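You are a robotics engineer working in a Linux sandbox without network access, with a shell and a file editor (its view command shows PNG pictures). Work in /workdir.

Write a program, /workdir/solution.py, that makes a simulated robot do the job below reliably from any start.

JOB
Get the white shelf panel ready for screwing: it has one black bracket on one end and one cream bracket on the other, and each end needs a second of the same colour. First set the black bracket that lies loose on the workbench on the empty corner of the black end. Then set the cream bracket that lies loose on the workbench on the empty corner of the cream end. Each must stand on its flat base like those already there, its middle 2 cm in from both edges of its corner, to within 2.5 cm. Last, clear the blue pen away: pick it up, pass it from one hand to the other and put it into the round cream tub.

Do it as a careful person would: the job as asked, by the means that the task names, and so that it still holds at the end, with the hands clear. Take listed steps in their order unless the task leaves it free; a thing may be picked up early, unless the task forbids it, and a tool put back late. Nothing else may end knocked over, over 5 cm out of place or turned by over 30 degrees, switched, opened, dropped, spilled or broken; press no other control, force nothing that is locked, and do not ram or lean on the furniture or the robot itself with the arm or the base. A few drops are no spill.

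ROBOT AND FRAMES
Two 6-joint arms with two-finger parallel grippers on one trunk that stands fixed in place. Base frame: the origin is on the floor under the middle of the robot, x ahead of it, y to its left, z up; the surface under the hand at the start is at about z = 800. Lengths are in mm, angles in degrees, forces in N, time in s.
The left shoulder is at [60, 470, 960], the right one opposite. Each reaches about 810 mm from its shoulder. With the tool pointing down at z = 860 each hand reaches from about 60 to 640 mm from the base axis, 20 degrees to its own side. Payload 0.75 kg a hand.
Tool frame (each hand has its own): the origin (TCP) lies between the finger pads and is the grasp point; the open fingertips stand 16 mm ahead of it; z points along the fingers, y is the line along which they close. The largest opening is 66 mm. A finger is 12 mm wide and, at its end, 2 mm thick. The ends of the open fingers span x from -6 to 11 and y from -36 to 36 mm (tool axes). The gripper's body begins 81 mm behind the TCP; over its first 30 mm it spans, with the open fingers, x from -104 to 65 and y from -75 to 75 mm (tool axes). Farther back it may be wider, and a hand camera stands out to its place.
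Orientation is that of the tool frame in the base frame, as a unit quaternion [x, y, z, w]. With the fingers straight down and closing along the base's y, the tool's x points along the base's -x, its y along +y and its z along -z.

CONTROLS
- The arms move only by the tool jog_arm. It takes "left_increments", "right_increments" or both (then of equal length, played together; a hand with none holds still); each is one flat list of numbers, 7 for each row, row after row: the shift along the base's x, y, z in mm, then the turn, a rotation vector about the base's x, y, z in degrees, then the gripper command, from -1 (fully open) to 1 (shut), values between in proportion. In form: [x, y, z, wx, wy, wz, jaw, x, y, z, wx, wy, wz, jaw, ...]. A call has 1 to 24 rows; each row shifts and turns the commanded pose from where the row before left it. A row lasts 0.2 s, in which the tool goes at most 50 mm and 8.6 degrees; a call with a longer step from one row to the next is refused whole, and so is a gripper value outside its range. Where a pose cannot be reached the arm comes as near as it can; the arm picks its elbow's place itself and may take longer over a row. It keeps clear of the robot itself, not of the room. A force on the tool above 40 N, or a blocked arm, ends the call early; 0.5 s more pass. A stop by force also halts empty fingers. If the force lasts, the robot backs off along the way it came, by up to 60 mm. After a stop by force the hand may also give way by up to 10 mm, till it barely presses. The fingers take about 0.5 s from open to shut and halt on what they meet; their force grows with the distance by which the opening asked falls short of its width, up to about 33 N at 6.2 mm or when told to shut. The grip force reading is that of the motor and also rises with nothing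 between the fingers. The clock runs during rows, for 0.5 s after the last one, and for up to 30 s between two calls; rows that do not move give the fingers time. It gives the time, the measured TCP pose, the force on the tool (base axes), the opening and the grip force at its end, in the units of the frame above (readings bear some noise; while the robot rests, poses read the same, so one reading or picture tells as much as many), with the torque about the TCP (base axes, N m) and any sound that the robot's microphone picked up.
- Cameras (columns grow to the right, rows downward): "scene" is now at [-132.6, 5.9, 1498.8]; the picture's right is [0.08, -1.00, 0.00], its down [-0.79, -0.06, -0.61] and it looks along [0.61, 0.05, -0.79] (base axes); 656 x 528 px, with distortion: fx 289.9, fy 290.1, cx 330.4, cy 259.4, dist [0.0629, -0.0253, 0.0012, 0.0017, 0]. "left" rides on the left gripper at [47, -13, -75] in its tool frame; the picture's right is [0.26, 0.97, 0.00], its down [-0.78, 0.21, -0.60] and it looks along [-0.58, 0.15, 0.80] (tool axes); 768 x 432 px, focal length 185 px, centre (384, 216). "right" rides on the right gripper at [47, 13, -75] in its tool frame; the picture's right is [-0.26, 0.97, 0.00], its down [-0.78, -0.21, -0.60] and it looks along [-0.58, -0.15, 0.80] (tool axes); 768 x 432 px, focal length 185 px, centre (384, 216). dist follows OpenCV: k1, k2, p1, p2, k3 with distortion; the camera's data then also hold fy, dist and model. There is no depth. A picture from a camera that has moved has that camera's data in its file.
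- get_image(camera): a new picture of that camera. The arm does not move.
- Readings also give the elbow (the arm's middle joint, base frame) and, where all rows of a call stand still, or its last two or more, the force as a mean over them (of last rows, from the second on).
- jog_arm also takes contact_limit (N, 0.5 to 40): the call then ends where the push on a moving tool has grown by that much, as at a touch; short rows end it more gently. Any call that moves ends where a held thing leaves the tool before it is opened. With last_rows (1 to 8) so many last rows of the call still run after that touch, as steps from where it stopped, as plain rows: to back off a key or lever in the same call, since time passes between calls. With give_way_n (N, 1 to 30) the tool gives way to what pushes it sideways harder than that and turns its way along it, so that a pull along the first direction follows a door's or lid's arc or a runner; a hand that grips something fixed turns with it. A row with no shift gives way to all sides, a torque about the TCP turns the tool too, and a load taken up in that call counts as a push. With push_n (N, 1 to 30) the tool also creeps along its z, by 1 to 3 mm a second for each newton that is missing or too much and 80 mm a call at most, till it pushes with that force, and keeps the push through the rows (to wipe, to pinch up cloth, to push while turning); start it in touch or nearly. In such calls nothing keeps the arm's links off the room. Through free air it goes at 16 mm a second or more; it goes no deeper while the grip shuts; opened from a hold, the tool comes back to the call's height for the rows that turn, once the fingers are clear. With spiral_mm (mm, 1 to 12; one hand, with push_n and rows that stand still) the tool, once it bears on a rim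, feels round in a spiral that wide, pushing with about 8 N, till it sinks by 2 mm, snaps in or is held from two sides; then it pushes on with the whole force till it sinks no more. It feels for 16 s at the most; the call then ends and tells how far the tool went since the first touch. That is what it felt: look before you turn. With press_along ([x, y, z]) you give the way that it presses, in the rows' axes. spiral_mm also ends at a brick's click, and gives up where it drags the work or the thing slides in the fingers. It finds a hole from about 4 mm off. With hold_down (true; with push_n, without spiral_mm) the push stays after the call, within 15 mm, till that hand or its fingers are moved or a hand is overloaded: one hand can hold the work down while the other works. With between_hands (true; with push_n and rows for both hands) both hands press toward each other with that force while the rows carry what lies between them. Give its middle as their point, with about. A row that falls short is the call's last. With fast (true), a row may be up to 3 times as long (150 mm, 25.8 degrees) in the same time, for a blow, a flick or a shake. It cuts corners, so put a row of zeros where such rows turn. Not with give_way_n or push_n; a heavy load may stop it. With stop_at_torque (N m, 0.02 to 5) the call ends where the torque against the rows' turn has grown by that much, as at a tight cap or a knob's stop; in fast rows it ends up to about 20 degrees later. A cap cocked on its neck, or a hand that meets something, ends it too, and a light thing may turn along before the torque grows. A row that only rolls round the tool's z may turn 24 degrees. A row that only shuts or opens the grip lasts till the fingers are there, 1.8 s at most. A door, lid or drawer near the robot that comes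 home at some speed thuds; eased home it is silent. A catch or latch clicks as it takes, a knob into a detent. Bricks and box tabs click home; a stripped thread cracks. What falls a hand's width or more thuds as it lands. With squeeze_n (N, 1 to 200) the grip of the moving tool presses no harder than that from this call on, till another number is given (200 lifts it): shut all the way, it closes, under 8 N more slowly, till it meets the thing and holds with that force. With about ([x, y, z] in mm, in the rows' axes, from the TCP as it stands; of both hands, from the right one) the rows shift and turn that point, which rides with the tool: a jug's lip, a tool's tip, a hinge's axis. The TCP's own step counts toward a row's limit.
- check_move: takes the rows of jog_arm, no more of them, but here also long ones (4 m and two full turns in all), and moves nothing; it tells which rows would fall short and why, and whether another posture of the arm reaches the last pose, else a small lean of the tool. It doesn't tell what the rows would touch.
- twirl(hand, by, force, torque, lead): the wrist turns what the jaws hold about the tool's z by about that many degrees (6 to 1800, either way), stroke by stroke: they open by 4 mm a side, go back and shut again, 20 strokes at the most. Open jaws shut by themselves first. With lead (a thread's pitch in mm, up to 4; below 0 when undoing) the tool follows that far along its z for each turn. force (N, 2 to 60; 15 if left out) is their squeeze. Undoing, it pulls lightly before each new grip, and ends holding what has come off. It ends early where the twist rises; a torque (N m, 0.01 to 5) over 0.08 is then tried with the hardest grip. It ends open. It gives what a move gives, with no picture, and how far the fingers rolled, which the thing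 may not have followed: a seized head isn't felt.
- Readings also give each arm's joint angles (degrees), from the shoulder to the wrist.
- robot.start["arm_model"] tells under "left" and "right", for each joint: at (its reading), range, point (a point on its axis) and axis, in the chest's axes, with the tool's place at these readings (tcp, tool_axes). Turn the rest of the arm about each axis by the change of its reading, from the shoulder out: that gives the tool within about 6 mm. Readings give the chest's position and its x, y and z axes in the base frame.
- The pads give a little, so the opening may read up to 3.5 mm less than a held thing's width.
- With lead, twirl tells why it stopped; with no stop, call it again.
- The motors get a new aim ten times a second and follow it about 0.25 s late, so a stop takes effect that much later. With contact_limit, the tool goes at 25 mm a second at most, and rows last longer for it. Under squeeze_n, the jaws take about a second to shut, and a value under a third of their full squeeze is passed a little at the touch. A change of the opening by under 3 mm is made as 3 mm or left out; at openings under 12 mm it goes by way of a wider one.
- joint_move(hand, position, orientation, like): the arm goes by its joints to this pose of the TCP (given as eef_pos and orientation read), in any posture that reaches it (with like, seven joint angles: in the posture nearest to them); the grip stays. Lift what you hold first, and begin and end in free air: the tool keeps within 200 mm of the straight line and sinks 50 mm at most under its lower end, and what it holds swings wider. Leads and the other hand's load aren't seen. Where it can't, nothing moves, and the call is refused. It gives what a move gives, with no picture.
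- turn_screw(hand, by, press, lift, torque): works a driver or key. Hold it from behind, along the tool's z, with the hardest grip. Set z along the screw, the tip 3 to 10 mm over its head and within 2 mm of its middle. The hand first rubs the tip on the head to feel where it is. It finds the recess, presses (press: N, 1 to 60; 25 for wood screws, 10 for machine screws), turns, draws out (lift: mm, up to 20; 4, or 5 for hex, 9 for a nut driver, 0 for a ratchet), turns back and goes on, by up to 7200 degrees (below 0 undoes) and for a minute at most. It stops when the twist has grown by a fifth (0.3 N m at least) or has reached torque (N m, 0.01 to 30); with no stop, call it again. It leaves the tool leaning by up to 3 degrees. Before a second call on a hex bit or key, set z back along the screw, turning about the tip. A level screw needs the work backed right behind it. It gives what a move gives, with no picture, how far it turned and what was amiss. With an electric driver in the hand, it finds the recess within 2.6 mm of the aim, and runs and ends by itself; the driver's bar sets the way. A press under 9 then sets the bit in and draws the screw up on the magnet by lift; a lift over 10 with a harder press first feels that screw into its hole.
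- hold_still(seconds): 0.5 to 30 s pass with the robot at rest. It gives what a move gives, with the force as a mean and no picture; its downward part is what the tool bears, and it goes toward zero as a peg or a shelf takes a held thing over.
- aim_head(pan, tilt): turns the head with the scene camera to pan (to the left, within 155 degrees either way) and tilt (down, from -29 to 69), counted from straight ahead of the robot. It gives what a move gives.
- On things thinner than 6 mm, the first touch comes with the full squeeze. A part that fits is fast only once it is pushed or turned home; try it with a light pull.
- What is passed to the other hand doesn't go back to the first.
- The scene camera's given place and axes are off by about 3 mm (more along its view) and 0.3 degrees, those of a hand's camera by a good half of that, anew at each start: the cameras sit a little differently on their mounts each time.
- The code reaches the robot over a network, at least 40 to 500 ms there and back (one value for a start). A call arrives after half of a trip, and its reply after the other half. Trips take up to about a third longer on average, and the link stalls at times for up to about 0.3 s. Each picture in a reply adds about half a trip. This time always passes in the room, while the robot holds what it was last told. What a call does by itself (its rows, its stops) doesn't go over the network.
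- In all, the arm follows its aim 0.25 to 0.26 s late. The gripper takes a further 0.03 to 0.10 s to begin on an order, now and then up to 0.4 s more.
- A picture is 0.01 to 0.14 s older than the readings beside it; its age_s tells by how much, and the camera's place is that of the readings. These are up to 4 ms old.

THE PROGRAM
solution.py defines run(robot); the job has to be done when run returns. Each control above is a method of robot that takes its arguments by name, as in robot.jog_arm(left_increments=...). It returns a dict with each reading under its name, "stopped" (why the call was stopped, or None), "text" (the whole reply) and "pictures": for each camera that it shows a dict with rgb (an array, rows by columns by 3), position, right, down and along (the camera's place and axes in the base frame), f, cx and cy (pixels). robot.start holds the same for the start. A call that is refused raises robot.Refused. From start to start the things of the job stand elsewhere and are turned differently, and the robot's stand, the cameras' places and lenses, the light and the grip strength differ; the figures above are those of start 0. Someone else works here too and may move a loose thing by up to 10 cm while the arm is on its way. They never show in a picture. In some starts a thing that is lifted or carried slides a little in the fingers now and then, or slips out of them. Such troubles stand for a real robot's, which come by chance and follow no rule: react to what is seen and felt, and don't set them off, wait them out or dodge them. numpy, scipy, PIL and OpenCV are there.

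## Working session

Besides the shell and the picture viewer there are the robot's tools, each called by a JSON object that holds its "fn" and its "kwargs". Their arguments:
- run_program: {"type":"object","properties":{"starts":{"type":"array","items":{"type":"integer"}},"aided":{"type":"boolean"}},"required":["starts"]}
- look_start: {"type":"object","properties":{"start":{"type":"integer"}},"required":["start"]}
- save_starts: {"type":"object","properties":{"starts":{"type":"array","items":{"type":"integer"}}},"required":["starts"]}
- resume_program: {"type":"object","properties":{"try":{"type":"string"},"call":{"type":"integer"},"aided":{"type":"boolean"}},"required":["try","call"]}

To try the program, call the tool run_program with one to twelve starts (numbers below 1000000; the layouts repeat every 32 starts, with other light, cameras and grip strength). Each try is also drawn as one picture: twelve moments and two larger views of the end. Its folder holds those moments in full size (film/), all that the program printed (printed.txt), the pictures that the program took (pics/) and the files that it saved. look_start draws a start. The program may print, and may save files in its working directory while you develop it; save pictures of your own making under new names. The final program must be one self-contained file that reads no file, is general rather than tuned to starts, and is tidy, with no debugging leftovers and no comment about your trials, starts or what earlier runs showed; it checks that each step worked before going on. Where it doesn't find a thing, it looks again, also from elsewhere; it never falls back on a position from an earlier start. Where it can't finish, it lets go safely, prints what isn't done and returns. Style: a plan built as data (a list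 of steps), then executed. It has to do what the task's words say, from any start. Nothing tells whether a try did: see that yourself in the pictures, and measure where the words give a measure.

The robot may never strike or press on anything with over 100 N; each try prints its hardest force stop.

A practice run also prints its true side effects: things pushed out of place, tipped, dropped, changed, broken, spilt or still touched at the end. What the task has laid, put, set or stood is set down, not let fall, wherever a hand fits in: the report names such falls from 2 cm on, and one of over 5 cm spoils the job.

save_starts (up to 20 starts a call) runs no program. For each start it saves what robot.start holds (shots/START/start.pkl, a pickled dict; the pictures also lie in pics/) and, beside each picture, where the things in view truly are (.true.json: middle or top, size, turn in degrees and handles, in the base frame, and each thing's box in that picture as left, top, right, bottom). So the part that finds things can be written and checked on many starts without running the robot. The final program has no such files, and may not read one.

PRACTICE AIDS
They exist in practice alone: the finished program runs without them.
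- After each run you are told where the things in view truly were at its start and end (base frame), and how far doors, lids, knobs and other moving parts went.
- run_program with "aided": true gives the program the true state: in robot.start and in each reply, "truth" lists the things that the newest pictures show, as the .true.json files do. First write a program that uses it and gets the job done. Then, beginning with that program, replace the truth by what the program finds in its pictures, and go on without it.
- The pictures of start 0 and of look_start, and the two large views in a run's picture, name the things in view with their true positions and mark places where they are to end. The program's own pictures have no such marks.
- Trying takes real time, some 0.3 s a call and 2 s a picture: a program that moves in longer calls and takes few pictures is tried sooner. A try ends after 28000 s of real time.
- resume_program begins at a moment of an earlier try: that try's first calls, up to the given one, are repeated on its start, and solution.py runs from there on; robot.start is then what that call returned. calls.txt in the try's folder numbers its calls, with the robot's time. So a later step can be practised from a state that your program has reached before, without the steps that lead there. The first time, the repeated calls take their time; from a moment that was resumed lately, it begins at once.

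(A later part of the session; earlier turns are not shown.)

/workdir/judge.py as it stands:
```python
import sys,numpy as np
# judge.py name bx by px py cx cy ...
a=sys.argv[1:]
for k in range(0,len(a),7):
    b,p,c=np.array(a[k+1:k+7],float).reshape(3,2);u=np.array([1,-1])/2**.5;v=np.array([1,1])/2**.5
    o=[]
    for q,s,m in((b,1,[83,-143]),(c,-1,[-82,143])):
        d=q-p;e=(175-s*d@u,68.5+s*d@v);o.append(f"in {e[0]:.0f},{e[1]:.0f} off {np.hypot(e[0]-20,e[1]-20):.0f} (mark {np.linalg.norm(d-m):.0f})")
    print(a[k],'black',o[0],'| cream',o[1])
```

{"fn": "run_program", "kwargs": {"starts": [20,21,22,23,24,25,26,27,28,29,30,31]}}

```text
start 20: the program ran to its end; ended at 273 s after 164 calls; force stops 0; side effects: none; picture: runs/026_start20/film.png
truly, at the start (base frame, mm): shelf bracket middle [472.0, -385.0, 809.0], turned -15.0 degrees; shelf panel face top [432.0, -93.0, 810.0], turned -45.0 degrees; shelf bracket middle [503.0, 40.0, 809.0], turned -90.0 degrees; ballpoint pen middle [374.0, -227.0, 804.0], turned 95.0 degrees; screw tub middle [658.0, 45.0, 843.0], turned 89.0 degrees; shelf bracket middle [292.0, -9.0, 819.0], turned -90.0 degrees; shelf panel middle [432.0, -93.0, 805.0], turned -45.0 degrees; crumpled paper wipe middle [485.0, 307.0, 812.0], its own corners [[469.0, 355.0, 808.0], [452.0, 250.0, 805.0], [525.0, 261.0, 813.0], [500.0, 368.0, 815.0]], 67% lying open; shelf bracket middle [579.0, -179.0, 819.0], turned -135.0 degrees
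truly, at the end (base frame, mm): shelf bracket middle [508.0, -238.0, 819.0], turned -75.0 degrees; shelf panel face top [432.0, -93.0, 810.0], turned -45.0 degrees; shelf bracket middle [357.0, 47.0, 819.0], turned -92.0 degrees; ballpoint pen middle [641.0, 50.0, 863.0], turned -9.0 degrees; screw tub middle [659.0, 45.0, 843.0], turned 89.0 degrees; screw box middle [415.0, 479.0, 828.0], turned -66.0 degrees; notched plastic strip middle [464.0, 586.0, 801.0], turned -64.0 degrees; pincers handle middle [498.0, 355.0, 804.0], turned to 0.0 degrees (shut 0.0, open 30.0); crumpled paper wipe middle [485.0, 307.0, 812.0], its own corners [[469.0, 355.0, 808.0], [452.0, 250.0, 805.0], [525.0, 261.0, 813.0], [500.0, 368.0, 815.0]], 67% lying open; steel pincers middle [493.0, 342.0, 805.0], turned -155.0 degrees
truly, parts that move: pincers handle turns from 0 (shut) to 30 (open) degrees: 0 at the start, 0 to 0 on the way, 0 at the end; spray button slides from 0 (shut) to 4 (open) mm: -0 at the start, -0 to -0 on the way, -0 at the end; tape hook slides from 0 (shut) to 400 (open) mm: -0 at the start, -0 to -0 on the way, -0 at the end; tape lock slides from 0 (shut) to 7 (open) mm: 0 at the start, 0 to 0 on the way, 0 at the end

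start 21: the program ran to its end; ended at 388 s after 221 calls; force stops 0; side effects: none; picture: runs/026_start21/film.png
truly, at the start (base frame, mm): shelf bracket middle [362.0, -293.0, 809.0], turned 101.0 degrees; shelf panel face top [432.0, -43.0, 810.0], turned -45.0 degrees; shelf bracket middle [503.0, 90.0, 809.0], turned -90.0 degrees; ballpoint pen middle [374.0, -177.0, 804.0], turned 95.0 degrees; screw tub middle [640.0, 60.0, 843.0], turned -90.0 degrees; shelf panel middle [432.0, -43.0, 805.0], turned -45.0 degrees; shelf bracket middle [292.0, 41.0, 819.0], turned -90.0 degrees; shelf bracket middle [579.0, -129.0, 819.0], turned -135.0 degrees; crumpled paper wipe middle [485.0, 358.0, 812.0], its own corners [[469.0, 405.0, 808.0], [452.0, 300.0, 805.0], [525.0, 311.0, 813.0], [500.0, 418.0, 815.0]], 67% lying open
truly, at the end (base frame, mm): shelf bracket middle [504.0, -187.0, 819.0], turned 98.0 degrees; shelf panel face top [433.0, -43.0, 810.0], turned -45.0 degrees; shelf bracket middle [356.0, 103.0, 819.0], turned -90.0 degrees; ballpoint pen middle [627.0, 70.0, 863.0], turned 11.0 degrees; screw tub middle [641.0, 60.0, 843.0], turned -90.0 degrees; screw box middle [414.0, 530.0, 828.0], turned -66.0 degrees; crumpled paper wipe middle [485.0, 358.0, 812.0], its own corners [[469.0, 405.0, 808.0], [452.0, 300.0, 805.0], [525.0, 311.0, 813.0], [500.0, 418.0, 815.0]], 67% lying open; pincers handle middle [498.0, 406.0, 804.0], turned to -0.0 degrees (shut 0.0, open 30.0); steel pincers middle [493.0, 392.0, 805.0], turned -155.0 degrees; plastic sliver middle [529.0, 501.0, 803.0], turned -61.0 degrees; notched plastic strip middle [464.0, 636.0, 801.0], turned -64.0 degrees; marking gauge strip middle [606.0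, 396.0, 804.0], turned -102.0 degrees; long drawer board middle [676.0, -503.0, 885.0], turned -6.0 degrees
truly, parts that move: pincers handle turns from 0 (shut) to 30 (open) degrees: -0 at the start, -0 to -0 on the way, -0 at the end; spray button slides from 0 (shut) to 4 (open) mm: -0 at the start, -0 to -0 on the way, -0 at the end; tape hook slides from 0 (shut) to 400 (open) mm: -0 at the start, -0 to -0 on the way, -0 at the end; tape lock slides from 0 (shut) to 7 (open) mm: 0 at the start, 0 to 0 on the way, 0 at the end
Setback: the pen is not in sight
Setback: the right arm stopped in row 8 (right hand): the held thing left the tool; the commanded pose is now the measured one

start 22: the program ran to its end; ended at 256 s after 167 calls; force stops 0; side effects: none; picture: runs/026_start22/film.png
truly, at the start (base frame, mm): shelf bracket middle [306.0, -260.0, 809.0], turned 10.0 degrees; shelf panel face top [382.0, -43.0, 810.0], turned -45.0 degrees; shelf bracket middle [453.0, 90.0, 809.0], turned -90.0 degrees; ballpoint pen middle [324.0, -177.0, 804.0], turned 95.0 degrees; screw tub middle [618.0, 53.0, 843.0], turned 160.0 degrees; shelf bracket middle [242.0, 41.0, 819.0], turned -90.0 degrees; shelf panel middle [382.0, -43.0, 805.0], turned -45.0 degrees; shelf bracket middle [529.0, -129.0, 819.0], turned -135.0 degrees; crumpled paper wipe middle [435.0, 358.0, 812.0], its own corners [[419.0, 405.0, 808.0], [402.0, 300.0, 805.0], [475.0, 311.0, 813.0], [450.0, 418.0, 815.0]], 67% lying open; wrist loop middle [669.0, -166.0, 803.0]
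truly, at the end (base frame, mm): shelf bracket middle [454.0, -195.0, 819.0], turned -80.0 degrees; shelf panel face top [382.0, -43.0, 810.0], turned -45.0 degrees; shelf bracket middle [309.0, 99.0, 819.0], turned -106.0 degrees; ballpoint pen middle [601.0, 60.0, 863.0], turned -33.0 degrees; screw tub middle [618.0, 53.0, 843.0], turned 160.0 degrees; screw box middle [364.0, 530.0, 828.0], turned -66.0 degrees; crumpled paper wipe middle [435.0, 358.0, 812.0], its own corners [[419.0, 405.0, 808.0], [402.0, 300.0, 805.0], [475.0, 311.0, 813.0], [450.0, 418.0, 815.0]], 67% lying open; pincers handle middle [448.0, 406.0, 804.0], turned to 0.0 degrees (shut 0.0, open 30.0); steel pincers middle [443.0, 392.0, 805.0], turned -155.0 degrees; plastic sliver middle [479.0, 501.0, 803.0], turned -61.0 degrees; notched plastic strip middle [414.0, 636.0, 801.0], turned -64.0 degrees; long drawer board middle [626.0, -503.0, 885.0], turned -6.0 degrees; long drawer board middle [626.0, -501.0, 875.0], turned -6.0 degrees; long drawer board middle [628.0, -503.0, 865.0], turned -6.0 degrees; marking gauge strip middle [556.0, 396.0, 804.0], turned -102.0 degrees; long drawer board middle [627.0, -499.0, 855.0], turned -6.0 degrees
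truly, parts that move: pincers handle turns from 0 (shut) to 30 (open) degrees: 0 at the start, 0 to 0 on the way, 0 at the end; spray button slides from 0 (shut) to 4 (open) mm: -0 at the start, -0 to -0 on the way, -0 at the end; tape hook slides from 0 (shut) to 400 (open) mm: -0 at the start, -0 to -0 on the way, -0 at the end; tape lock slides from 0 (shut) to 7 (open) mm: 0 at the start, 0 to 0 on the way, 0 at the end; battery release button slides from 0 (shut) to 4 (open) mm: -0 at the start, -0 to -0 on the way, -0 at the end

start 23: the program ran to its end; ended at 296 s after 171 calls; force stops 0; side effects: none; picture: runs/026_start23/film.png
truly, at the start (base frame, mm): shelf bracket middle [321.0, -333.0, 809.0], turned -41.0 degrees; shelf panel face top [382.0, -93.0, 810.0], turned -45.0 degrees; shelf bracket middle [453.0, 40.0, 809.0], turned -90.0 degrees; ballpoint pen middle [324.0, -227.0, 804.0], turned 95.0 degrees; screw tub middle [622.0, 94.0, 843.0], turned -15.0 degrees; shelf bracket middle [242.0, -9.0, 819.0], turned -90.0 degrees; shelf panel middle [382.0, -93.0, 805.0], turned -45.0 degrees; shelf bracket middle [529.0, -179.0, 819.0], turned -135.0 degrees; crumpled paper wipe middle [435.0, 308.0, 812.0], its own corners [[419.0, 355.0, 808.0], [402.0, 250.0, 805.0], [475.0, 261.0, 813.0], [450.0, 368.0, 815.0]], 67% lying open; steel pincers middle [443.0, 342.0, 805.0], turned -155.0 degrees; pincers handle middle [448.0, 356.0, 804.0], turned to 0.0 degrees (shut 0.0, open 30.0); long drawer board middle [626.0, -553.0, 885.0], turned -6.0 degrees; wrist loop middle [669.0, -216.0, 803.0]; long drawer board middle [626.0, -551.0, 875.0], turned -6.0 degrees
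truly, at the end (base frame, mm): shelf bracket middle [452.0, -241.0, 819.0], turned -84.0 degrees; shelf panel face top [383.0, -93.0, 810.0], turned -45.0 degrees; shelf bracket middle [306.0, 51.0, 819.0], turned -91.0 degrees; ballpoint pen middle [613.0, 114.0, 868.0], turned -79.0 degrees; screw tub middle [622.0, 94.0, 843.0], turned -15.0 degrees; screw box middle [364.0, 480.0, 828.0], turned -66.0 degrees; notched plastic strip middle [414.0, 586.0, 801.0], turned -64.0 degrees; plastic sliver middle [479.0, 451.0, 803.0], turned -61.0 degrees; pincers handle middle [448.0, 356.0, 804.0], turned to 0.0 degrees (shut 0.0, open 30.0); crumpled paper wipe middle [435.0, 308.0, 812.0], its own corners [[419.0, 355.0, 808.0], [402.0, 250.0, 805.0], [475.0, 261.0, 813.0], [450.0, 368.0, 815.0]], 67% lying open; steel pincers middle [443.0, 342.0, 805.0], turned -155.0 degrees; long drawer board middle [626.0, -553.0, 885.0], turned -6.0 degrees; long drawer board middle [626.0, -551.0, 875.0], turned -6.0 degrees; long drawer board middle [628.0, -553.0, 865.0], turned -6.0 degrees; marking gauge strip middle [556.0, 346.0, 804.0], turned -102.0 degrees; long drawer board middle [627.0, -549.0, 855.0], turned -6.0 degrees
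truly, parts that move: pincers handle turns from 0 (shut) to 30 (open) degrees: 0 at the start, 0 to 0 on the way, 0 at the end; spray button slides from 0 (shut) to 4 (open) mm: -0 at the start, -0 to -0 on the way, -0 at the end; tape hook slides from 0 (shut) to 400 (open) mm: -0 at the start, -0 to -0 on the way, -0 at the end; tape lock slides from 0 (shut) to 7 (open) mm: 0 at the start, 0 to 0 on the way, 0 at the end

start 24: the program ran to its end; ended at 250 s after 166 calls; force stops 0; side effects: none; picture: runs/026_start24/film.png
truly, at the start (base frame, mm): shelf bracket middle [310.0, -302.0, 809.0], turned -24.0 degrees; shelf panel face top [382.0, -93.0, 810.0], turned -45.0 degrees; shelf bracket middle [453.0, 40.0, 809.0], turned -90.0 degrees; ballpoint pen middle [324.0, -227.0, 804.0], turned 95.0 degrees; screw tub middle [615.0, 20.0, 843.0], turned -76.0 degrees; shelf bracket middle [242.0, -9.0, 819.0], turned -90.0 degrees; shelf panel middle [382.0, -93.0, 805.0], turned -45.0 degrees; shelf bracket middle [529.0, -179.0, 819.0], turned -135.0 degrees; crumpled paper wipe middle [435.0, 307.0, 812.0], its own corners [[419.0, 355.0, 808.0], [402.0, 250.0, 805.0], [475.0, 261.0, 813.0], [450.0, 368.0, 815.0]], 67% lying open
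truly, at the end (base frame, mm): shelf bracket middle [453.0, -241.0, 819.0], turned -82.0 degrees; shelf panel face top [382.0, -93.0, 810.0], turned -45.0 degrees; shelf bracket middle [308.0, 53.0, 819.0], turned -92.0 degrees; ballpoint pen middle [600.0, 30.0, 863.0], turned -5.0 degrees; screw tub middle [615.0, 20.0, 843.0], turned -76.0 degrees; screw box middle [365.0, 479.0, 828.0], turned -66.0 degrees; notched plastic strip middle [414.0, 586.0, 801.0], turned -64.0 degrees; plastic sliver middle [479.0, 451.0, 803.0], turned -61.0 degrees; pincers handle middle [448.0, 356.0, 804.0], turned to 0.0 degrees (shut 0.0, open 30.0); crumpled paper wipe middle [435.0, 307.0, 812.0], its own corners [[419.0, 355.0, 808.0], [402.0, 250.0, 805.0], [475.0, 261.0, 813.0], [450.0, 368.0, 815.0]], 67% lying open; steel pincers middle [443.0, 342.0, 805.0], turned -155.0 degrees; long drawer board middle [626.0, -554.0, 885.0], turned -6.0 degrees; long drawer board middle [626.0, -552.0, 875.0], turned -6.0 degrees; marking gauge strip middle [556.0, 346.0, 804.0], turned -102.0 degrees; long drawer board middle [628.0, -553.0, 865.0], turned -6.0 degrees; long drawer board middle [627.0, -549.0, 855.0], turned -6.0 degrees
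truly, parts that move: pincers handle turns from 0 (shut) to 30 (open) degrees: 0 at the start, 0 to 0 on the way, 0 at the end; spray button slides from 0 (shut) to 4 (open) mm: -0 at the start, -0 to -0 on the way, -0 at the end; tape hook slides from 0 (shut) to 400 (open) mm: -0 at the start, -0 to -0 on the way, -0 at the end; tape lock slides from 0 (shut) to 7 (open) mm: 0 at the start, 0 to 0 on the way, 0 at the end

start 25: the program ran to its end; ended at 324 s after 184 calls; force stops 0; side effects: none; picture: runs/026_start25/film.png
truly, at the start (base frame, mm): shelf bracket middle [450.0, -267.0, 809.0], turned 78.0 degrees; shelf panel face top [432.0, -43.0, 810.0], turned -45.0 degrees; shelf bracket middle [503.0, 90.0, 809.0], turned -90.0 degrees; ballpoint pen middle [374.0, -177.0, 804.0], turned 95.0 degrees; screw tub middle [656.0, 48.0, 843.0], turned 91.0 degrees; shelf bracket middle [292.0, 41.0, 819.0], turned -90.0 degrees; shelf panel middle [432.0, -43.0, 805.0], turned -45.0 degrees; shelf bracket middle [579.0, -129.0, 819.0], turned -135.0 degrees; crumpled paper wipe middle [485.0, 357.0, 812.0], its own corners [[469.0, 405.0, 808.0], [452.0, 300.0, 805.0], [525.0, 311.0, 813.0], [500.0, 418.0, 815.0]], 67% lying open
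truly, at the end (base frame, mm): shelf bracket middle [504.0, -187.0, 819.0], turned 93.0 degrees; shelf panel face top [433.0, -43.0, 810.0], turned -45.0 degrees; shelf bracket middle [362.0, 95.0, 819.0], turned -91.0 degrees; ballpoint pen middle [644.0, 46.0, 861.0], turned -1.0 degrees; screw tub middle [656.0, 47.0, 843.0], turned 91.0 degrees; screw box middle [415.0, 529.0, 828.0], turned -66.0 degrees; crumpled paper wipe middle [485.0, 357.0, 812.0], its own corners [[469.0, 405.0, 808.0], [452.0, 300.0, 805.0], [525.0, 311.0, 813.0], [500.0, 418.0, 815.0]], 67% lying open; pincers handle middle [498.0, 405.0, 804.0], turned to 0.0 degrees (shut 0.0, open 30.0); steel pincers middle [493.0, 392.0, 805.0], turned -155.0 degrees; plastic sliver middle [529.0, 501.0, 803.0], turned -61.0 degrees; notched plastic strip middle [464.0, 636.0, 801.0], turned -64.0 degrees; long drawer board middle [676.0, -504.0, 885.0], turned -6.0 degrees; marking gauge strip middle [606.0, 396.0, 804.0], turned -102.0 degrees
truly, parts that move: pincers handle turns from 0 (shut) to 30 (open) degrees: 0 at the start, 0 to 0 on the way, 0 at the end; spray button slides from 0 (shut) to 4 (open) mm: -0 at the start, -0 to -0 on the way, -0 at the end; tape lock slides from 0 (shut) to 7 (open) mm: 0 at the start, 0 to 0 on the way, 0 at the end; tape hook slides from 0 (shut) to 400 (open) mm: -0 at the start, -0 to -0 on the way, -0 at the end; battery release button slides from 0 (shut) to 4 (open) mm: -0 at the start, -0 to -0 on the way, -0 at the end
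Setback: the cream bracket is not on its corner yet

start 26: the program ran to its end; ended at 299 s after 203 calls; force stops 0; side effects: none; picture: runs/026_start26/film.png
truly, at the start (base frame, mm): shelf bracket middle [434.0, -299.0, 809.0], turned 111.0 degrees; shelf panel face top [382.0, -43.0, 810.0], turned -45.0 degrees; shelf bracket middle [453.0, 90.0, 809.0], turned -90.0 degrees; ballpoint pen middle [324.0, -177.0, 804.0], turned 95.0 degrees; screw tub middle [590.0, 60.0, 843.0], turned -90.0 degrees; shelf bracket middle [242.0, 41.0, 819.0], turned -90.0 degrees; shelf panel middle [382.0, -43.0, 805.0], turned -45.0 degrees; shelf bracket middle [529.0, -129.0, 819.0], turned -135.0 degrees; wrist loop middle [669.0, -166.0, 803.0]; tape measure middle [671.0, -94.0, 818.0], turned 50.0 degrees; long drawer board middle [626.0, -503.0, 885.0], turned -6.0 degrees; long drawer board middle [626.0, -501.0, 875.0], turned -6.0 degrees; crumpled paper wipe middle [435.0, 358.0, 812.0], its own corners [[419.0, 405.0, 808.0], [402.0, 300.0, 805.0], [475.0, 311.0, 813.0], [450.0, 418.0, 815.0]], 67% lying open; long drawer board middle [628.0, -503.0, 865.0], turned -6.0 degrees; long drawer board middle [627.0, -499.0, 855.0], turned -6.0 degrees
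truly, at the end (base frame, mm): shelf bracket middle [459.0, -185.0, 819.0], turned 110.0 degrees; shelf panel face top [383.0, -43.0, 810.0], turned -45.0 degrees; shelf bracket middle [307.0, 102.0, 819.0], turned -90.0 degrees; ballpoint pen middle [572.0, 67.0, 865.0], turned 54.0 degrees; screw tub middle [590.0, 60.0, 843.0], turned -90.0 degrees; screw box middle [364.0, 530.0, 828.0], turned -66.0 degrees; crumpled paper wipe middle [435.0, 358.0, 812.0], its own corners [[419.0, 405.0, 808.0], [402.0, 300.0, 805.0], [475.0, 311.0, 813.0], [450.0, 418.0, 815.0]], 67% lying open; pincers handle middle [448.0, 406.0, 804.0], turned to -0.0 degrees (shut 0.0, open 30.0); steel pincers middle [443.0, 392.0, 805.0], turned -155.0 degrees; plastic sliver middle [479.0, 501.0, 803.0], turned -61.0 degrees; notched plastic strip middle [414.0, 636.0, 801.0], turned -64.0 degrees; long drawer board middle [626.0, -503.0, 885.0], turned -6.0 degrees; long drawer board middle [626.0, -501.0, 875.0], turned -6.0 degrees; marking gauge strip middle [556.0, 396.0, 804.0], turned -102.0 degrees; long drawer board middle [628.0, -503.0, 865.0], turned -6.0 degrees; long drawer board middle [627.0, -499.0, 855.0], turned -6.0 degrees
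truly, parts that move: pincers handle turns from 0 (shut) to 30 (open) degrees: -0 at the start, -0 to -0 on the way, -0 at the end; spray button slides from 0 (shut) to 4 (open) mm: -0 at the start, -0 to -0 on the way, -0 at the end; tape hook slides from 0 (shut) to 400 (open) mm: -0 at the start, -0 to -0 on the way, -0 at the end; tape lock slides from 0 (shut) to 7 (open) mm: 0 at the start, 0 to 0 on the way, 0 at the end
Setback: the right arm stopped in row 6 (right hand): the held thing left the tool; the commanded pose is now the measured one

start 27: the program ran to its end; ended at 253 s after 170 calls; force stops 0; side effects: none; picture: runs/026_start27/film.png
truly, at the start (base frame, mm): shelf bracket middle [314.0, -304.0, 809.0], turned 102.0 degrees; shelf panel face top [382.0, -93.0, 810.0], turned -45.0 degrees; shelf bracket middle [453.0, 40.0, 809.0], turned -90.0 degrees; ballpoint pen middle [324.0, -227.0, 804.0], turned 95.0 degrees; screw tub middle [633.0, 131.0, 843.0], turned 128.0 degrees; shelf bracket middle [242.0, -9.0, 819.0], turned -90.0 degrees; shelf panel middle [382.0, -93.0, 805.0], turned -45.0 degrees; shelf bracket middle [529.0, -179.0, 819.0], turned -135.0 degrees; crumpled paper wipe middle [435.0, 308.0, 812.0], its own corners [[419.0, 355.0, 808.0], [402.0, 250.0, 805.0], [475.0, 261.0, 813.0], [450.0, 368.0, 815.0]], 67% lying open; steel pincers middle [443.0, 342.0, 805.0], turned -155.0 degrees; pincers handle middle [448.0, 356.0, 804.0], turned to 0.0 degrees (shut 0.0, open 30.0); spray button middle [705.0, 41.0, 915.0], slid to -0.0 (shut 0.0, open 4.0)
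truly, at the end (base frame, mm): shelf bracket middle [454.0, -239.0, 819.0], turned 104.0 degrees; shelf panel face top [382.0, -93.0, 810.0], turned -45.0 degrees; shelf bracket middle [310.0, 53.0, 819.0], turned -91.0 degrees; ballpoint pen middle [625.0, 146.0, 864.0], turned -54.0 degrees; screw tub middle [634.0, 130.0, 843.0], turned 128.0 degrees; screw box middle [364.0, 480.0, 828.0], turned -66.0 degrees; notched plastic strip middle [414.0, 586.0, 801.0], turned -64.0 degrees; plastic sliver middle [479.0, 451.0, 803.0], turned -61.0 degrees; pincers handle middle [448.0, 356.0, 804.0], turned to 0.0 degrees (shut 0.0, open 30.0); crumpled paper wipe middle [435.0, 308.0, 812.0], its own corners [[419.0, 355.0, 808.0], [402.0, 250.0, 805.0], [475.0, 261.0, 813.0], [450.0, 368.0, 815.0]], 67% lying open; steel pincers middle [443.0, 342.0, 805.0], turned -155.0 degrees; long drawer board middle [626.0, -553.0, 885.0], turned -6.0 degrees; long drawer board middle [626.0, -551.0, 875.0], turned -6.0 degrees; marking gauge strip middle [556.0, 346.0, 804.0], turned -102.0 degrees; long drawer board middle [628.0, -553.0, 865.0], turned -6.0 degrees; long drawer board middle [627.0, -549.0, 855.0], turned -6.0 degrees
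truly, parts that move: pincers handle turns from 0 (shut) to 30 (open) degrees: 0 at the start, 0 to 0 on the way, 0 at the end; spray button slides from 0 (shut) to 4 (open) mm: -0 at the start, -0 to -0 on the way, -0 at the end; tape hook slides from 0 (shut) to 400 (open) mm: -0 at the start, -0 to -0 on the way, -0 at the end; tape lock slides from 0 (shut) to 7 (open) mm: 0 at the start, 0 to 0 on the way, 0 at the end

start 28: the program ran to its end; ended at 256 s after 170 calls; force stops 0; side effects: none; picture: runs/026_start28/film.png
truly, at the start (base frame, mm): shelf bracket middle [325.0, -242.0, 809.0], turned -167.0 degrees; shelf panel face top [382.0, 7.0, 810.0], turned -45.0 degrees; shelf bracket middle [453.0, 140.0, 809.0], turned -90.0 degrees; ballpoint pen middle [324.0, -127.0, 804.0], turned 95.0 degrees; screw tub middle [613.0, 175.0, 843.0], turned -90.0 degrees; shelf bracket middle [242.0, 91.0, 819.0], turned -90.0 degrees; shelf panel middle [382.0, 7.0, 805.0], turned -45.0 degrees; crumpled paper wipe middle [435.0, 407.0, 812.0], its own corners [[419.0, 455.0, 808.0], [402.0, 350.0, 805.0], [475.0, 361.0, 813.0], [450.0, 468.0, 815.0]], 67% lying open; shelf bracket middle [529.0, -79.0, 819.0], turned -135.0 degrees; steel pincers middle [443.0, 442.0, 805.0], turned -155.0 degrees; pincers handle middle [448.0, 456.0, 804.0], turned to 0.0 degrees (shut 0.0, open 30.0); spray button middle [705.0, 140.0, 915.0], slid to -0.0 (shut 0.0, open 4.0); sprayer collar middle [705.0, 140.0, 898.0], turned 110.0 degrees
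truly, at the end (base frame, mm): shelf bracket middle [460.0, -139.0, 819.0], turned 104.0 degrees; shelf panel face top [382.0, 7.0, 810.0], turned -45.0 degrees; shelf bracket middle [309.0, 150.0, 819.0], turned -91.0 degrees; ballpoint pen middle [601.0, 188.0, 863.0], turned -48.0 degrees; screw tub middle [613.0, 175.0, 843.0], turned -89.0 degrees; screw box middle [365.0, 579.0, 828.0], turned -66.0 degrees; crumpled paper wipe middle [435.0, 407.0, 812.0], its own corners [[419.0, 455.0, 808.0], [402.0, 350.0, 805.0], [475.0, 361.0, 813.0], [450.0, 468.0, 815.0]], 67% lying open; pincers handle middle [448.0, 456.0, 804.0], turned to 0.0 degrees (shut 0.0, open 30.0); steel pincers middle [443.0, 442.0, 805.0], turned -155.0 degrees; plastic sliver middle [479.0, 551.0, 803.0], turned -61.0 degrees; notched plastic strip middle [414.0, 686.0, 801.0], turned -64.0 degrees; long drawer board middle [626.0, -454.0, 885.0], turned -6.0 degrees; long drawer board middle [626.0, -452.0, 875.0], turned -6.0 degrees; marking gauge strip middle [556.0, 446.0, 804.0], turned -102.0 degrees; long drawer board middle [628.0, -453.0, 865.0], turned -6.0 degrees; long drawer board middle [627.0, -449.0, 855.0], turned -6.0 degrees
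truly, parts that move: pincers handle turns from 0 (shut) to 30 (open) degrees: 0 at the start, 0 to 0 on the way, 0 at the end; spray button slides from 0 (shut) to 4 (open) mm: -0 at the start, -0 to -0 on the way, -0 at the end; tape lock slides from 0 (shut) to 7 (open) mm: 0 at the start, 0 to 0 on the way, 0 at the end; tape hook slides from 0 (shut) to 400 (open) mm: -0 at the start, -0 to -0 on the way, -0 at the end

start 29: the program ran to its end; ended at 251 s after 172 calls; force stops 0; side effects: none; picture: runs/026_start29/film.png
truly, at the start (base frame, mm): shelf bracket middle [406.0, -361.0, 809.0], turned -8.0 degrees; shelf panel face top [382.0, -93.0, 810.0], turned -45.0 degrees; shelf bracket middle [453.0, 40.0, 809.0], turned -90.0 degrees; ballpoint pen middle [324.0, -227.0, 804.0], turned 95.0 degrees; screw tub middle [590.0, 10.0, 843.0], turned -90.0 degrees; shelf bracket middle [242.0, -9.0, 819.0], turned -90.0 degrees; shelf bracket middle [529.0, -179.0, 819.0], turned -135.0 degrees; shelf panel middle [382.0, -93.0, 805.0], turned -45.0 degrees; long drawer board middle [626.0, -554.0, 885.0], turned -6.0 degrees; crumpled paper wipe middle [435.0, 307.0, 812.0], its own corners [[419.0, 355.0, 808.0], [402.0, 250.0, 805.0], [475.0, 261.0, 813.0], [450.0, 368.0, 815.0]], 67% lying open; long drawer board middle [626.0, -552.0, 875.0], turned -6.0 degrees; wrist loop middle [669.0, -216.0, 803.0]; long drawer board middle [628.0, -553.0, 865.0], turned -6.0 degrees; long drawer board middle [627.0, -549.0, 855.0], turned -6.0 degrees; tape measure middle [671.0, -144.0, 818.0], turned 50.0 degrees; long drawer board middle [630.0, -551.0, 845.0], turned -6.0 degrees
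truly, at the end (base frame, mm): shelf bracket middle [452.0, -239.0, 819.0], turned -83.0 degrees; shelf panel face top [383.0, -93.0, 810.0], turned -45.0 degrees; shelf bracket middle [310.0, 53.0, 819.0], turned -91.0 degrees; ballpoint pen middle [584.0, 31.0, 869.0], turned -81.0 degrees; screw tub middle [593.0, 11.0, 843.0], turned -92.0 degrees; screw box middle [365.0, 479.0, 828.0], turned -66.0 degrees; notched plastic strip middle [414.0, 586.0, 801.0], turned -64.0 degrees; plastic sliver middle [479.0, 451.0, 803.0], turned -61.0 degrees; pincers handle middle [448.0, 356.0, 804.0], turned to 0.0 degrees (shut 0.0, open 30.0); crumpled paper wipe middle [435.0, 307.0, 812.0], its own corners [[419.0, 355.0, 808.0], [402.0, 250.0, 805.0], [475.0, 261.0, 813.0], [450.0, 368.0, 815.0]], 67% lying open; steel pincers middle [443.0, 342.0, 805.0], turned -155.0 degrees; long drawer board middle [626.0, -554.0, 885.0], turned -6.0 degrees; long drawer board middle [626.0, -552.0, 875.0], turned -6.0 degrees; marking gauge strip middle [556.0, 346.0, 804.0], turned -102.0 degrees; long drawer board middle [628.0, -553.0, 865.0], turned -6.0 degrees; long drawer board middle [627.0, -549.0, 855.0], turned -6.0 degrees
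truly, parts that move: pincers handle turns from 0 (shut) to 30 (open) degrees: 0 at the start, 0 to 0 on the way, 0 at the end; spray button slides from 0 (shut) to 4 (open) mm: -0 at the start, -0 to -0 on the way, -0 at the end; tape hook slides from 0 (shut) to 400 (open) mm: -0 at the start, -0 to -0 on the way, -0 at the end; tape lock slides from 0 (shut) to 7 (open) mm: 0 at the start, 0 to 0 on the way, 0 at the end

start 30: the program ran to its end; ended at 306 s after 185 calls; force stops 0; side effects: none; picture: runs/026_start30/film.png
truly, at the start (base frame, mm): shelf bracket middle [313.0, -310.0, 809.0], turned 2.0 degrees; shelf panel face top [382.0, -93.0, 810.0], turned -45.0 degrees; shelf bracket middle [453.0, 40.0, 809.0], turned -90.0 degrees; ballpoint pen middle [324.0, -227.0, 804.0], turned 95.0 degrees; screw tub middle [625.0, 115.0, 843.0], turned 92.0 degrees; shelf bracket middle [242.0, -9.0, 819.0], turned -90.0 degrees; shelf panel middle [382.0, -93.0, 805.0], turned -45.0 degrees; shelf bracket middle [529.0, -179.0, 819.0], turned -135.0 degrees; crumpled paper wipe middle [435.0, 307.0, 812.0], its own corners [[419.0, 355.0, 808.0], [402.0, 250.0, 805.0], [475.0, 261.0, 813.0], [450.0, 368.0, 815.0]], 67% lying open; steel pincers middle [443.0, 342.0, 805.0], turned -155.0 degrees; pincers handle middle [448.0, 356.0, 804.0], turned to 0.0 degrees (shut 0.0, open 30.0); spray button middle [705.0, 40.0, 915.0], slid to -0.0 (shut 0.0, open 4.0)
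truly, at the end (base frame, mm): shelf bracket middle [457.0, -237.0, 819.0], turned -75.0 degrees; shelf panel face top [382.0, -93.0, 810.0], turned -45.0 degrees; shelf bracket middle [309.0, 54.0, 819.0], turned -91.0 degrees; ballpoint pen middle [608.0, 116.0, 863.0], turned 0.0 degrees; screw tub middle [626.0, 115.0, 843.0], turned 92.0 degrees; screw box middle [365.0, 479.0, 828.0], turned -66.0 degrees; notched plastic strip middle [414.0, 586.0, 801.0], turned -64.0 degrees; plastic sliver middle [479.0, 451.0, 803.0], turned -61.0 degrees; pincers handle middle [448.0, 356.0, 804.0], turned to 0.0 degrees (shut 0.0, open 30.0); crumpled paper wipe middle [435.0, 307.0, 812.0], its own corners [[419.0, 355.0, 808.0], [402.0, 250.0, 805.0], [475.0, 261.0, 813.0], [450.0, 368.0, 815.0]], 67% lying open; steel pincers middle [443.0, 342.0, 805.0], turned -155.0 degrees; long drawer board middle [626.0, -554.0, 885.0], turned -6.0 degrees; long drawer board middle [626.0, -552.0, 875.0], turned -6.0 degrees; long drawer board middle [628.0, -553.0, 865.0], turned -6.0 degrees; marking gauge strip middle [556.0, 346.0, 804.0], turned -102.0 degrees; long drawer board middle [627.0, -549.0, 855.0], turned -6.0 degrees
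truly, parts that move: pincers handle turns from 0 (shut) to 30 (open) degrees: 0 at the start, 0 to 0 on the way, 0 at the end; spray button slides from 0 (shut) to 4 (open) mm: -0 at the start, -0 to -0 on the way, -0 at the end; tape hook slides from 0 (shut) to 400 (open) mm: -0 at the start, -0 to -0 on the way, -0 at the end; tape lock slides from 0 (shut) to 7 (open) mm: 0 at the start, 0 to 0 on the way, 0 at the end
Setback: the black bracket is not where it was

start 31: the program ran to its end; ended at 311 s after 174 calls; force stops 0; side effects: none; picture: runs/026_start31/film.png
truly, at the start (base frame, mm): shelf bracket middle [380.0, -304.0, 809.0], turned 6.0 degrees; shelf panel face top [382.0, -43.0, 810.0], turned -45.0 degrees; shelf bracket middle [453.0, 90.0, 809.0], turned -90.0 degrees; ballpoint pen middle [324.0, -177.0, 804.0], turned 95.0 degrees; screw tub middle [622.0, 115.0, 843.0], turned 106.0 degrees; shelf bracket middle [242.0, 41.0, 819.0], turned -90.0 degrees; drill shaving middle [255.0, 150.0, 803.0], turned 126.0 degrees; shelf panel middle [382.0, -43.0, 805.0], turned -45.0 degrees; shelf bracket middle [529.0, -129.0, 819.0], turned -135.0 degrees; crumpled paper wipe middle [435.0, 357.0, 812.0], its own corners [[419.0, 405.0, 808.0], [402.0, 300.0, 805.0], [475.0, 311.0, 813.0], [450.0, 418.0, 815.0]], 67% lying open; steel pincers middle [443.0, 392.0, 805.0], turned -155.0 degrees; pincers handle middle [448.0, 406.0, 804.0], turned to 0.0 degrees (shut 0.0, open 30.0); tape measure middle [671.0, -94.0, 818.0], turned 50.0 degrees; wrist loop middle [669.0, -166.0, 803.0]
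truly, at the end (base frame, mm): shelf bracket middle [463.0, -188.0, 819.0], turned -81.0 degrees; shelf panel face top [383.0, -43.0, 810.0], turned -45.0 degrees; shelf bracket middle [311.0, 100.0, 819.0], turned -91.0 degrees; ballpoint pen middle [610.0, 132.0, 865.0], turned 3.0 degrees; screw tub middle [622.0, 115.0, 843.0], turned 106.0 degrees; screw box middle [365.0, 529.0, 828.0], turned -66.0 degrees; crumpled paper wipe middle [435.0, 357.0, 812.0], its own corners [[419.0, 405.0, 808.0], [402.0, 300.0, 805.0], [475.0, 311.0, 813.0], [450.0, 418.0, 815.0]], 67% lying open; pincers handle middle [448.0, 406.0, 804.0], turned to 0.0 degrees (shut 0.0, open 30.0); steel pincers middle [443.0, 392.0, 805.0], turned -155.0 degrees; plastic sliver middle [479.0, 501.0, 803.0], turned -61.0 degrees; notched plastic strip middle [414.0, 636.0, 801.0], turned -64.0 degrees; long drawer board middle [626.0, -504.0, 885.0], turned -6.0 degrees; long drawer board middle [626.0, -502.0, 875.0], turned -6.0 degrees; marking gauge strip middle [556.0, 396.0, 804.0], turned -102.0 degrees; long drawer board middle [628.0, -503.0, 865.0], turned -6.0 degrees; long drawer board middle [627.0, -499.0, 855.0], turned -6.0 degrees
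truly, parts that move: pincers handle turns from 0 (shut) to 30 (open) degrees: 0 at the start, 0 to 0 on the way, 0 at the end; spray button slides from 0 (shut) to 4 (open) mm: -0 at the start, -0 to -0 on the way, -0 at the end; tape hook slides from 0 (shut) to 400 (open) mm: -0 at the start, -0 to -0 on the way, -0 at the end; tape lock slides from 0 (shut) to 7 (open) mm: 0 at the start, 0 to 0 on the way, 0 at the end
```

```bash
cd /workdir
python judge.py 20 508 -238 432 -93 357 47  21 504 -187 433 -43 356 103  22 454 -195 382 -43 309 99  23 452 -241 383 -93 306 51  24 453 -241 382 -93 308 53  25 504 -187 433 -43 362 95  26 459 -185 383 -43 307 102  27 454 -239 382 -93 310 53  28 460 -139 382 7 309 150  29 452 -239 383 -93 310 53  30 457 -237 382 -93 309 54  31 463 -188 383 -43 311 100
ls runs/026_start25/film | tr '\n' ' '; ls runs/026_start25/pics | grep png | tr '\n' ' '; sed -n '18,23p' runs/026_start25/calls.txt | cut -c1-220; python -c "
from PIL import Image;import glob
print([Image.open(f).size for f in sorted(glob.glob('runs/026_start25/film/*'))][-4:],Image.open('runs/026_start25/film.png').size)"
```

```text
20 black in 19,20 off 1 (mark 7) | cream in 23,23 off 4 (mark 8)
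21 black in 23,17 off 4 (mark 12) | cream in 17,20 off 3 (mark 6)
22 black in 17,12 off 9 (mark 14) | cream in 23,20 off 3 (mark 9)
23 black in 22,13 off 8 (mark 15) | cream in 19,21 off 2 (mark 5)
24 black in 20,14 off 6 (mark 13) | cream in 19,18 off 2 (mark 9)
25 black in 23,17 off 4 (mark 12) | cream in 27,21 off 7 (mark 12)
26 black in 21,22 off 2 (mark 7) | cream in 19,20 off 1 (mark 6)
27 black in 21,16 off 4 (mark 11) | cream in 21,16 off 4 (mark 10)
28 black in 17,20 off 3 (mark 6) | cream in 22,19 off 2 (mark 9)
29 black in 23,14 off 7 (mark 14) | cream in 20,17 off 3 (mark 9)
30 black in 20,20 off 0 (mark 8) | cream in 19,16 off 4 (mark 10)
31 black in 16,23 off 5 (mark 4) | cream in 23,18 off 3 (mark 10)
00_0s.png 01_16s.png 02_39s.png 03_61s.png 04_79s.png 05_97s.png 06_124s.png 07_157s.png 08_192s.png 09_232s.png 10_274s.png 11_324s.png 000_left.png 000_right.png 000_scene.png 007_scene.png 008_scene.png 012_right.png 016_right.png 022_right.png 025_right.png 030_right.png 046_right.png 051_right.png 058_scene.png 061_scene.png 062_scene.png 066_left.png 070_left.png 076_left.png 079_left.png 084_left.png 086_left.png 088_left.png 103_left.png 108_left.png 116_scene.png 119_left.png 123_left.png 126_left.png 132_scene.png 135_scene.png 138_right.png 144_right.png 147_right.png 160_right.png 170_left.png 173_left.png 175_left.png 177_left.png 179_left.png 181_left.png 191_left.png 194_left.png 202_scene.png 207_left.png 212_scene.png 18 36.6 s get_image
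19 39.1 s jog_arm
20 39.5 s get_image
21 42.9 s jog_arm
22 44.7 s jog_arm
23 47.3 s jog_arm
[(640, 400), (640, 400), (640, 400), (640, 400)] (1280, 1000)
```

```bash
cd /workdir && cat > endviews.py <<'EOF'
# per run: close-up of each set bracket, the handover, the pen in the tub
import glob,json,cv2,numpy as np,sys,os
P={20:(432,-93),21:(433,-43),22:(382,-43),23:(383,-93),24:(382,-93),25:(433,-43),26:(383,-43),27:(382,-93),28:(382,7),29:(383,-93),30:(382,-93),31:(383,-43)}
def crop(f,p,mm,S=150):
    j=json.load(open(f[:-4]+'.json'));d=np.array(p)-j['position'];z=d@j['along']
    u,v=j['cx']+j['f']*(d@j['right'])/z,j['cy']+j['f']*(d@j['down'])/z;k=S/(j['f']*mm/z)
    return cv2.warpAffine(cv2.imread(f),np.array([[k,0,S/2-k*u],[0,k,S/2-k*v]]),(S,S),flags=cv2.INTER_CUBIC)
T=[]
for s,(x,y) in P.items():
    F=sorted(f for f in glob.glob(f'runs/026_start{s}/pics/*.png') if 'scene' not in f);row=[]
    S=sorted(glob.glob(f'runs/026_start{s}/pics/*.png'))
    for p in([x+75,y-144,819],[x-75,y+144,819]):
        C=[f for f,g in zip(S,S[1:]) if 'scene' in g and 'scene' not in f and np.linalg.norm(np.array(json.load(open(f[:-4]+'.json'))['position'])-p-[0,0,140])<75]
        row.append(crop(C[-1] if p[1]>y else C[0],p,75))
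    m=cv2.imread(F[-1])[0:220,274:494];row.append(cv2.resize(m,(150,150),interpolation=cv2.INTER_AREA))
    r=np.hstack(row);cv2.putText(r,str(s),(3,18),0,.6,(0,0,255),2);T.append(r)
cv2.imwrite('tmp/a.png',np.vstack([np.hstack(T[k:k+3]) for k in range(0,12,3)]))
EOF
python endviews.py
```

```text
(no output)
```

View /workdir/tmp/a.png

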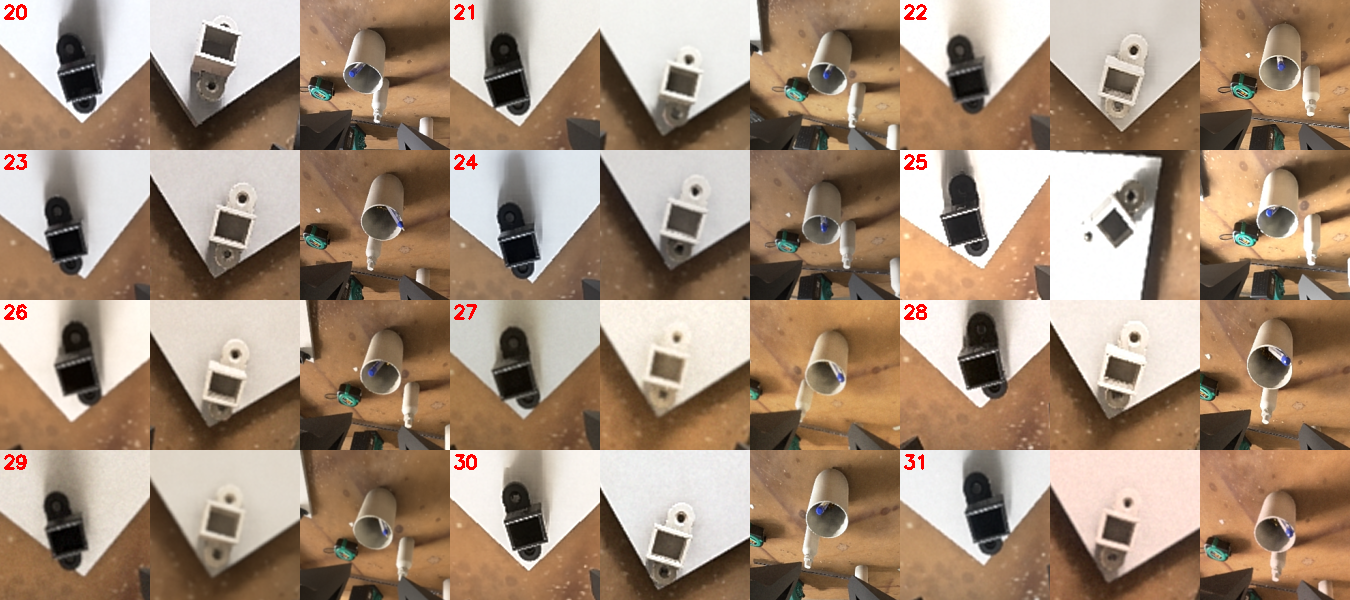

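```bash
cd /workdir; for s in 21 26 30; do echo -n "$s: "; ls runs/026_start$s/pics | grep png | sed -E 's/_(.).*/\1/' | tr '\n' ' '; echo; done
```

```text
21: 000l 000r 000s 007s 008s 012r 016r 022r 025r 030r 047r 052r 059s 062s 063s 067l 071l 077l 080l 085l 100l 104l 110s 113s 117r 123r 125r 133s 136r 142r 145r 158r 169s 172r 178r 180r 193r 203l 205l 208l 210l 212l 214l 224l 226l 242s 247l 252s 
26: 000l 000r 000s 007s 008s 011r 016r 021r 023r 028r 045r 050r 056s 059s 060s 064l 068l 074l 077l 082l 100l 105l 111s 114s 118r 124r 126r 139r 151s 154r 160r 162r 174r 184l 187l 189l 191l 193l 195l 205l 208l 222s 227l 232s 
30: 000l 000r 000s 007s 008s 012r 016r 021r 030s 031s 034r 039r 044r 046r 053r 069r 074r 081s 084s 085s 089l 093l 099l 102l 107l 120l 125l 131s 134s 137r 143r 146r 159r 169l 172l 174l 176l 178l 180l 192l 194l 206s 211l 216s 
```

```bash
cd /workdir && python - <<'EOF'
import cv2,numpy as np,json,glob
def crop(f,p,mm,S):
    j=json.load(open(f[:-4]+'.json'));d=np.array(p)-j['position'];z=d@j['along']
    u,v=j['cx']+j['f']*(d@j['right'])/z,j['cy']+j['f']*(d@j['down'])/z;k=S/(j['f']*mm/z)
    return cv2.warpAffine(cv2.imread(f),np.array([[k,0,S/2-k*u],[0,k,S/2-k*v]]),(S,S),flags=cv2.INTER_CUBIC)
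def lab(m,t): cv2.putText(m,t,(3,18),0,.55,(0,0,255),2);return m
R=[lab(crop(f'runs/026_start{s}/pics/{c:03}_scene.png',p,400,190),f'{s}:{c}') for s,c,p in[(21,113,[400,-170,800]),(21,133,[400,-170,800]),(21,169,[400,-170,800]),(26,114,[350,-170,800]),(26,151,[350,-170,800]),(30,8,[350,-280,800]),(30,31,[350,-280,800])]]
H=[]
for s in range(20,32):
    F=sorted(glob.glob(f'runs/026_start{s}/pics/*_left.png'))
    H.append(lab(cv2.resize(cv2.imread(F[-4])[40:300,200:600],(221,144),interpolation=cv2.INTER_AREA),str(s)))
cv2.imwrite('tmp/a.png',np.vstack([np.hstack(R)[:,:1326],np.hstack(H[:6]),np.hstack(H[6:])]))
EOF
```

```text
(no output)
```

View /workdir/tmp/a.png

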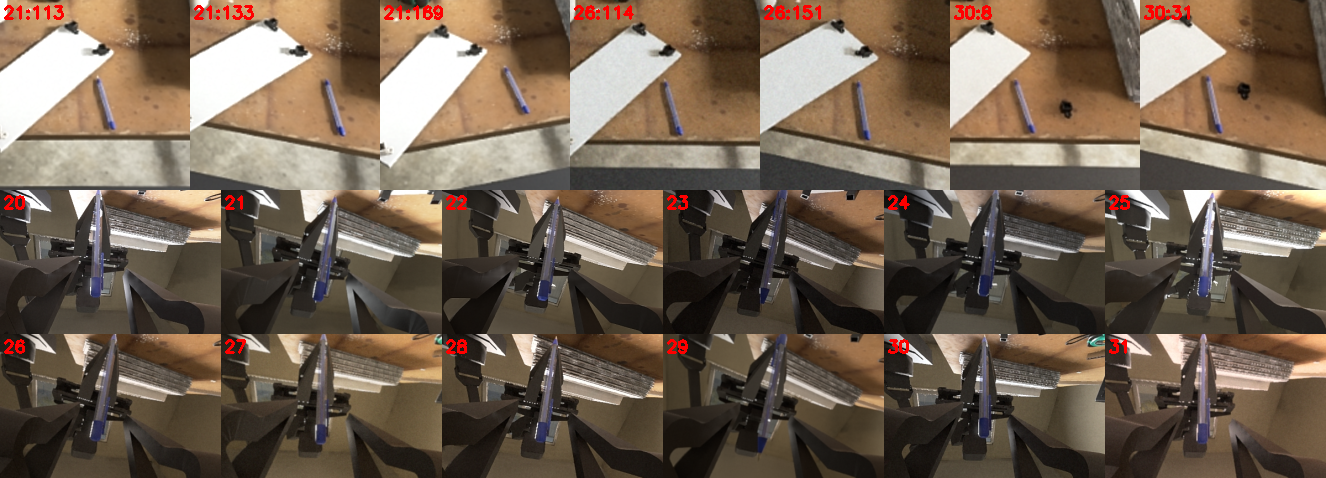

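```bash
cd /workdir && cmp solution.py runs/026_start31/solution.py && echo "solution.py is the tested file"; grep -n "print(\|^import\|^from" solution.py
```

```text
solution.py is the tested file
6:import itertools
7:from collections import Counter, namedtuple
9:import cv2
10:import numpy as np
11:from scipy import ndimage
12:from scipy.optimize import least_squares, minimize
13:from scipy.spatial.transform import Rotation
1553:        print(f"Setback: {setback}")
1573:        print(f"Not done: {step.aim}")
```

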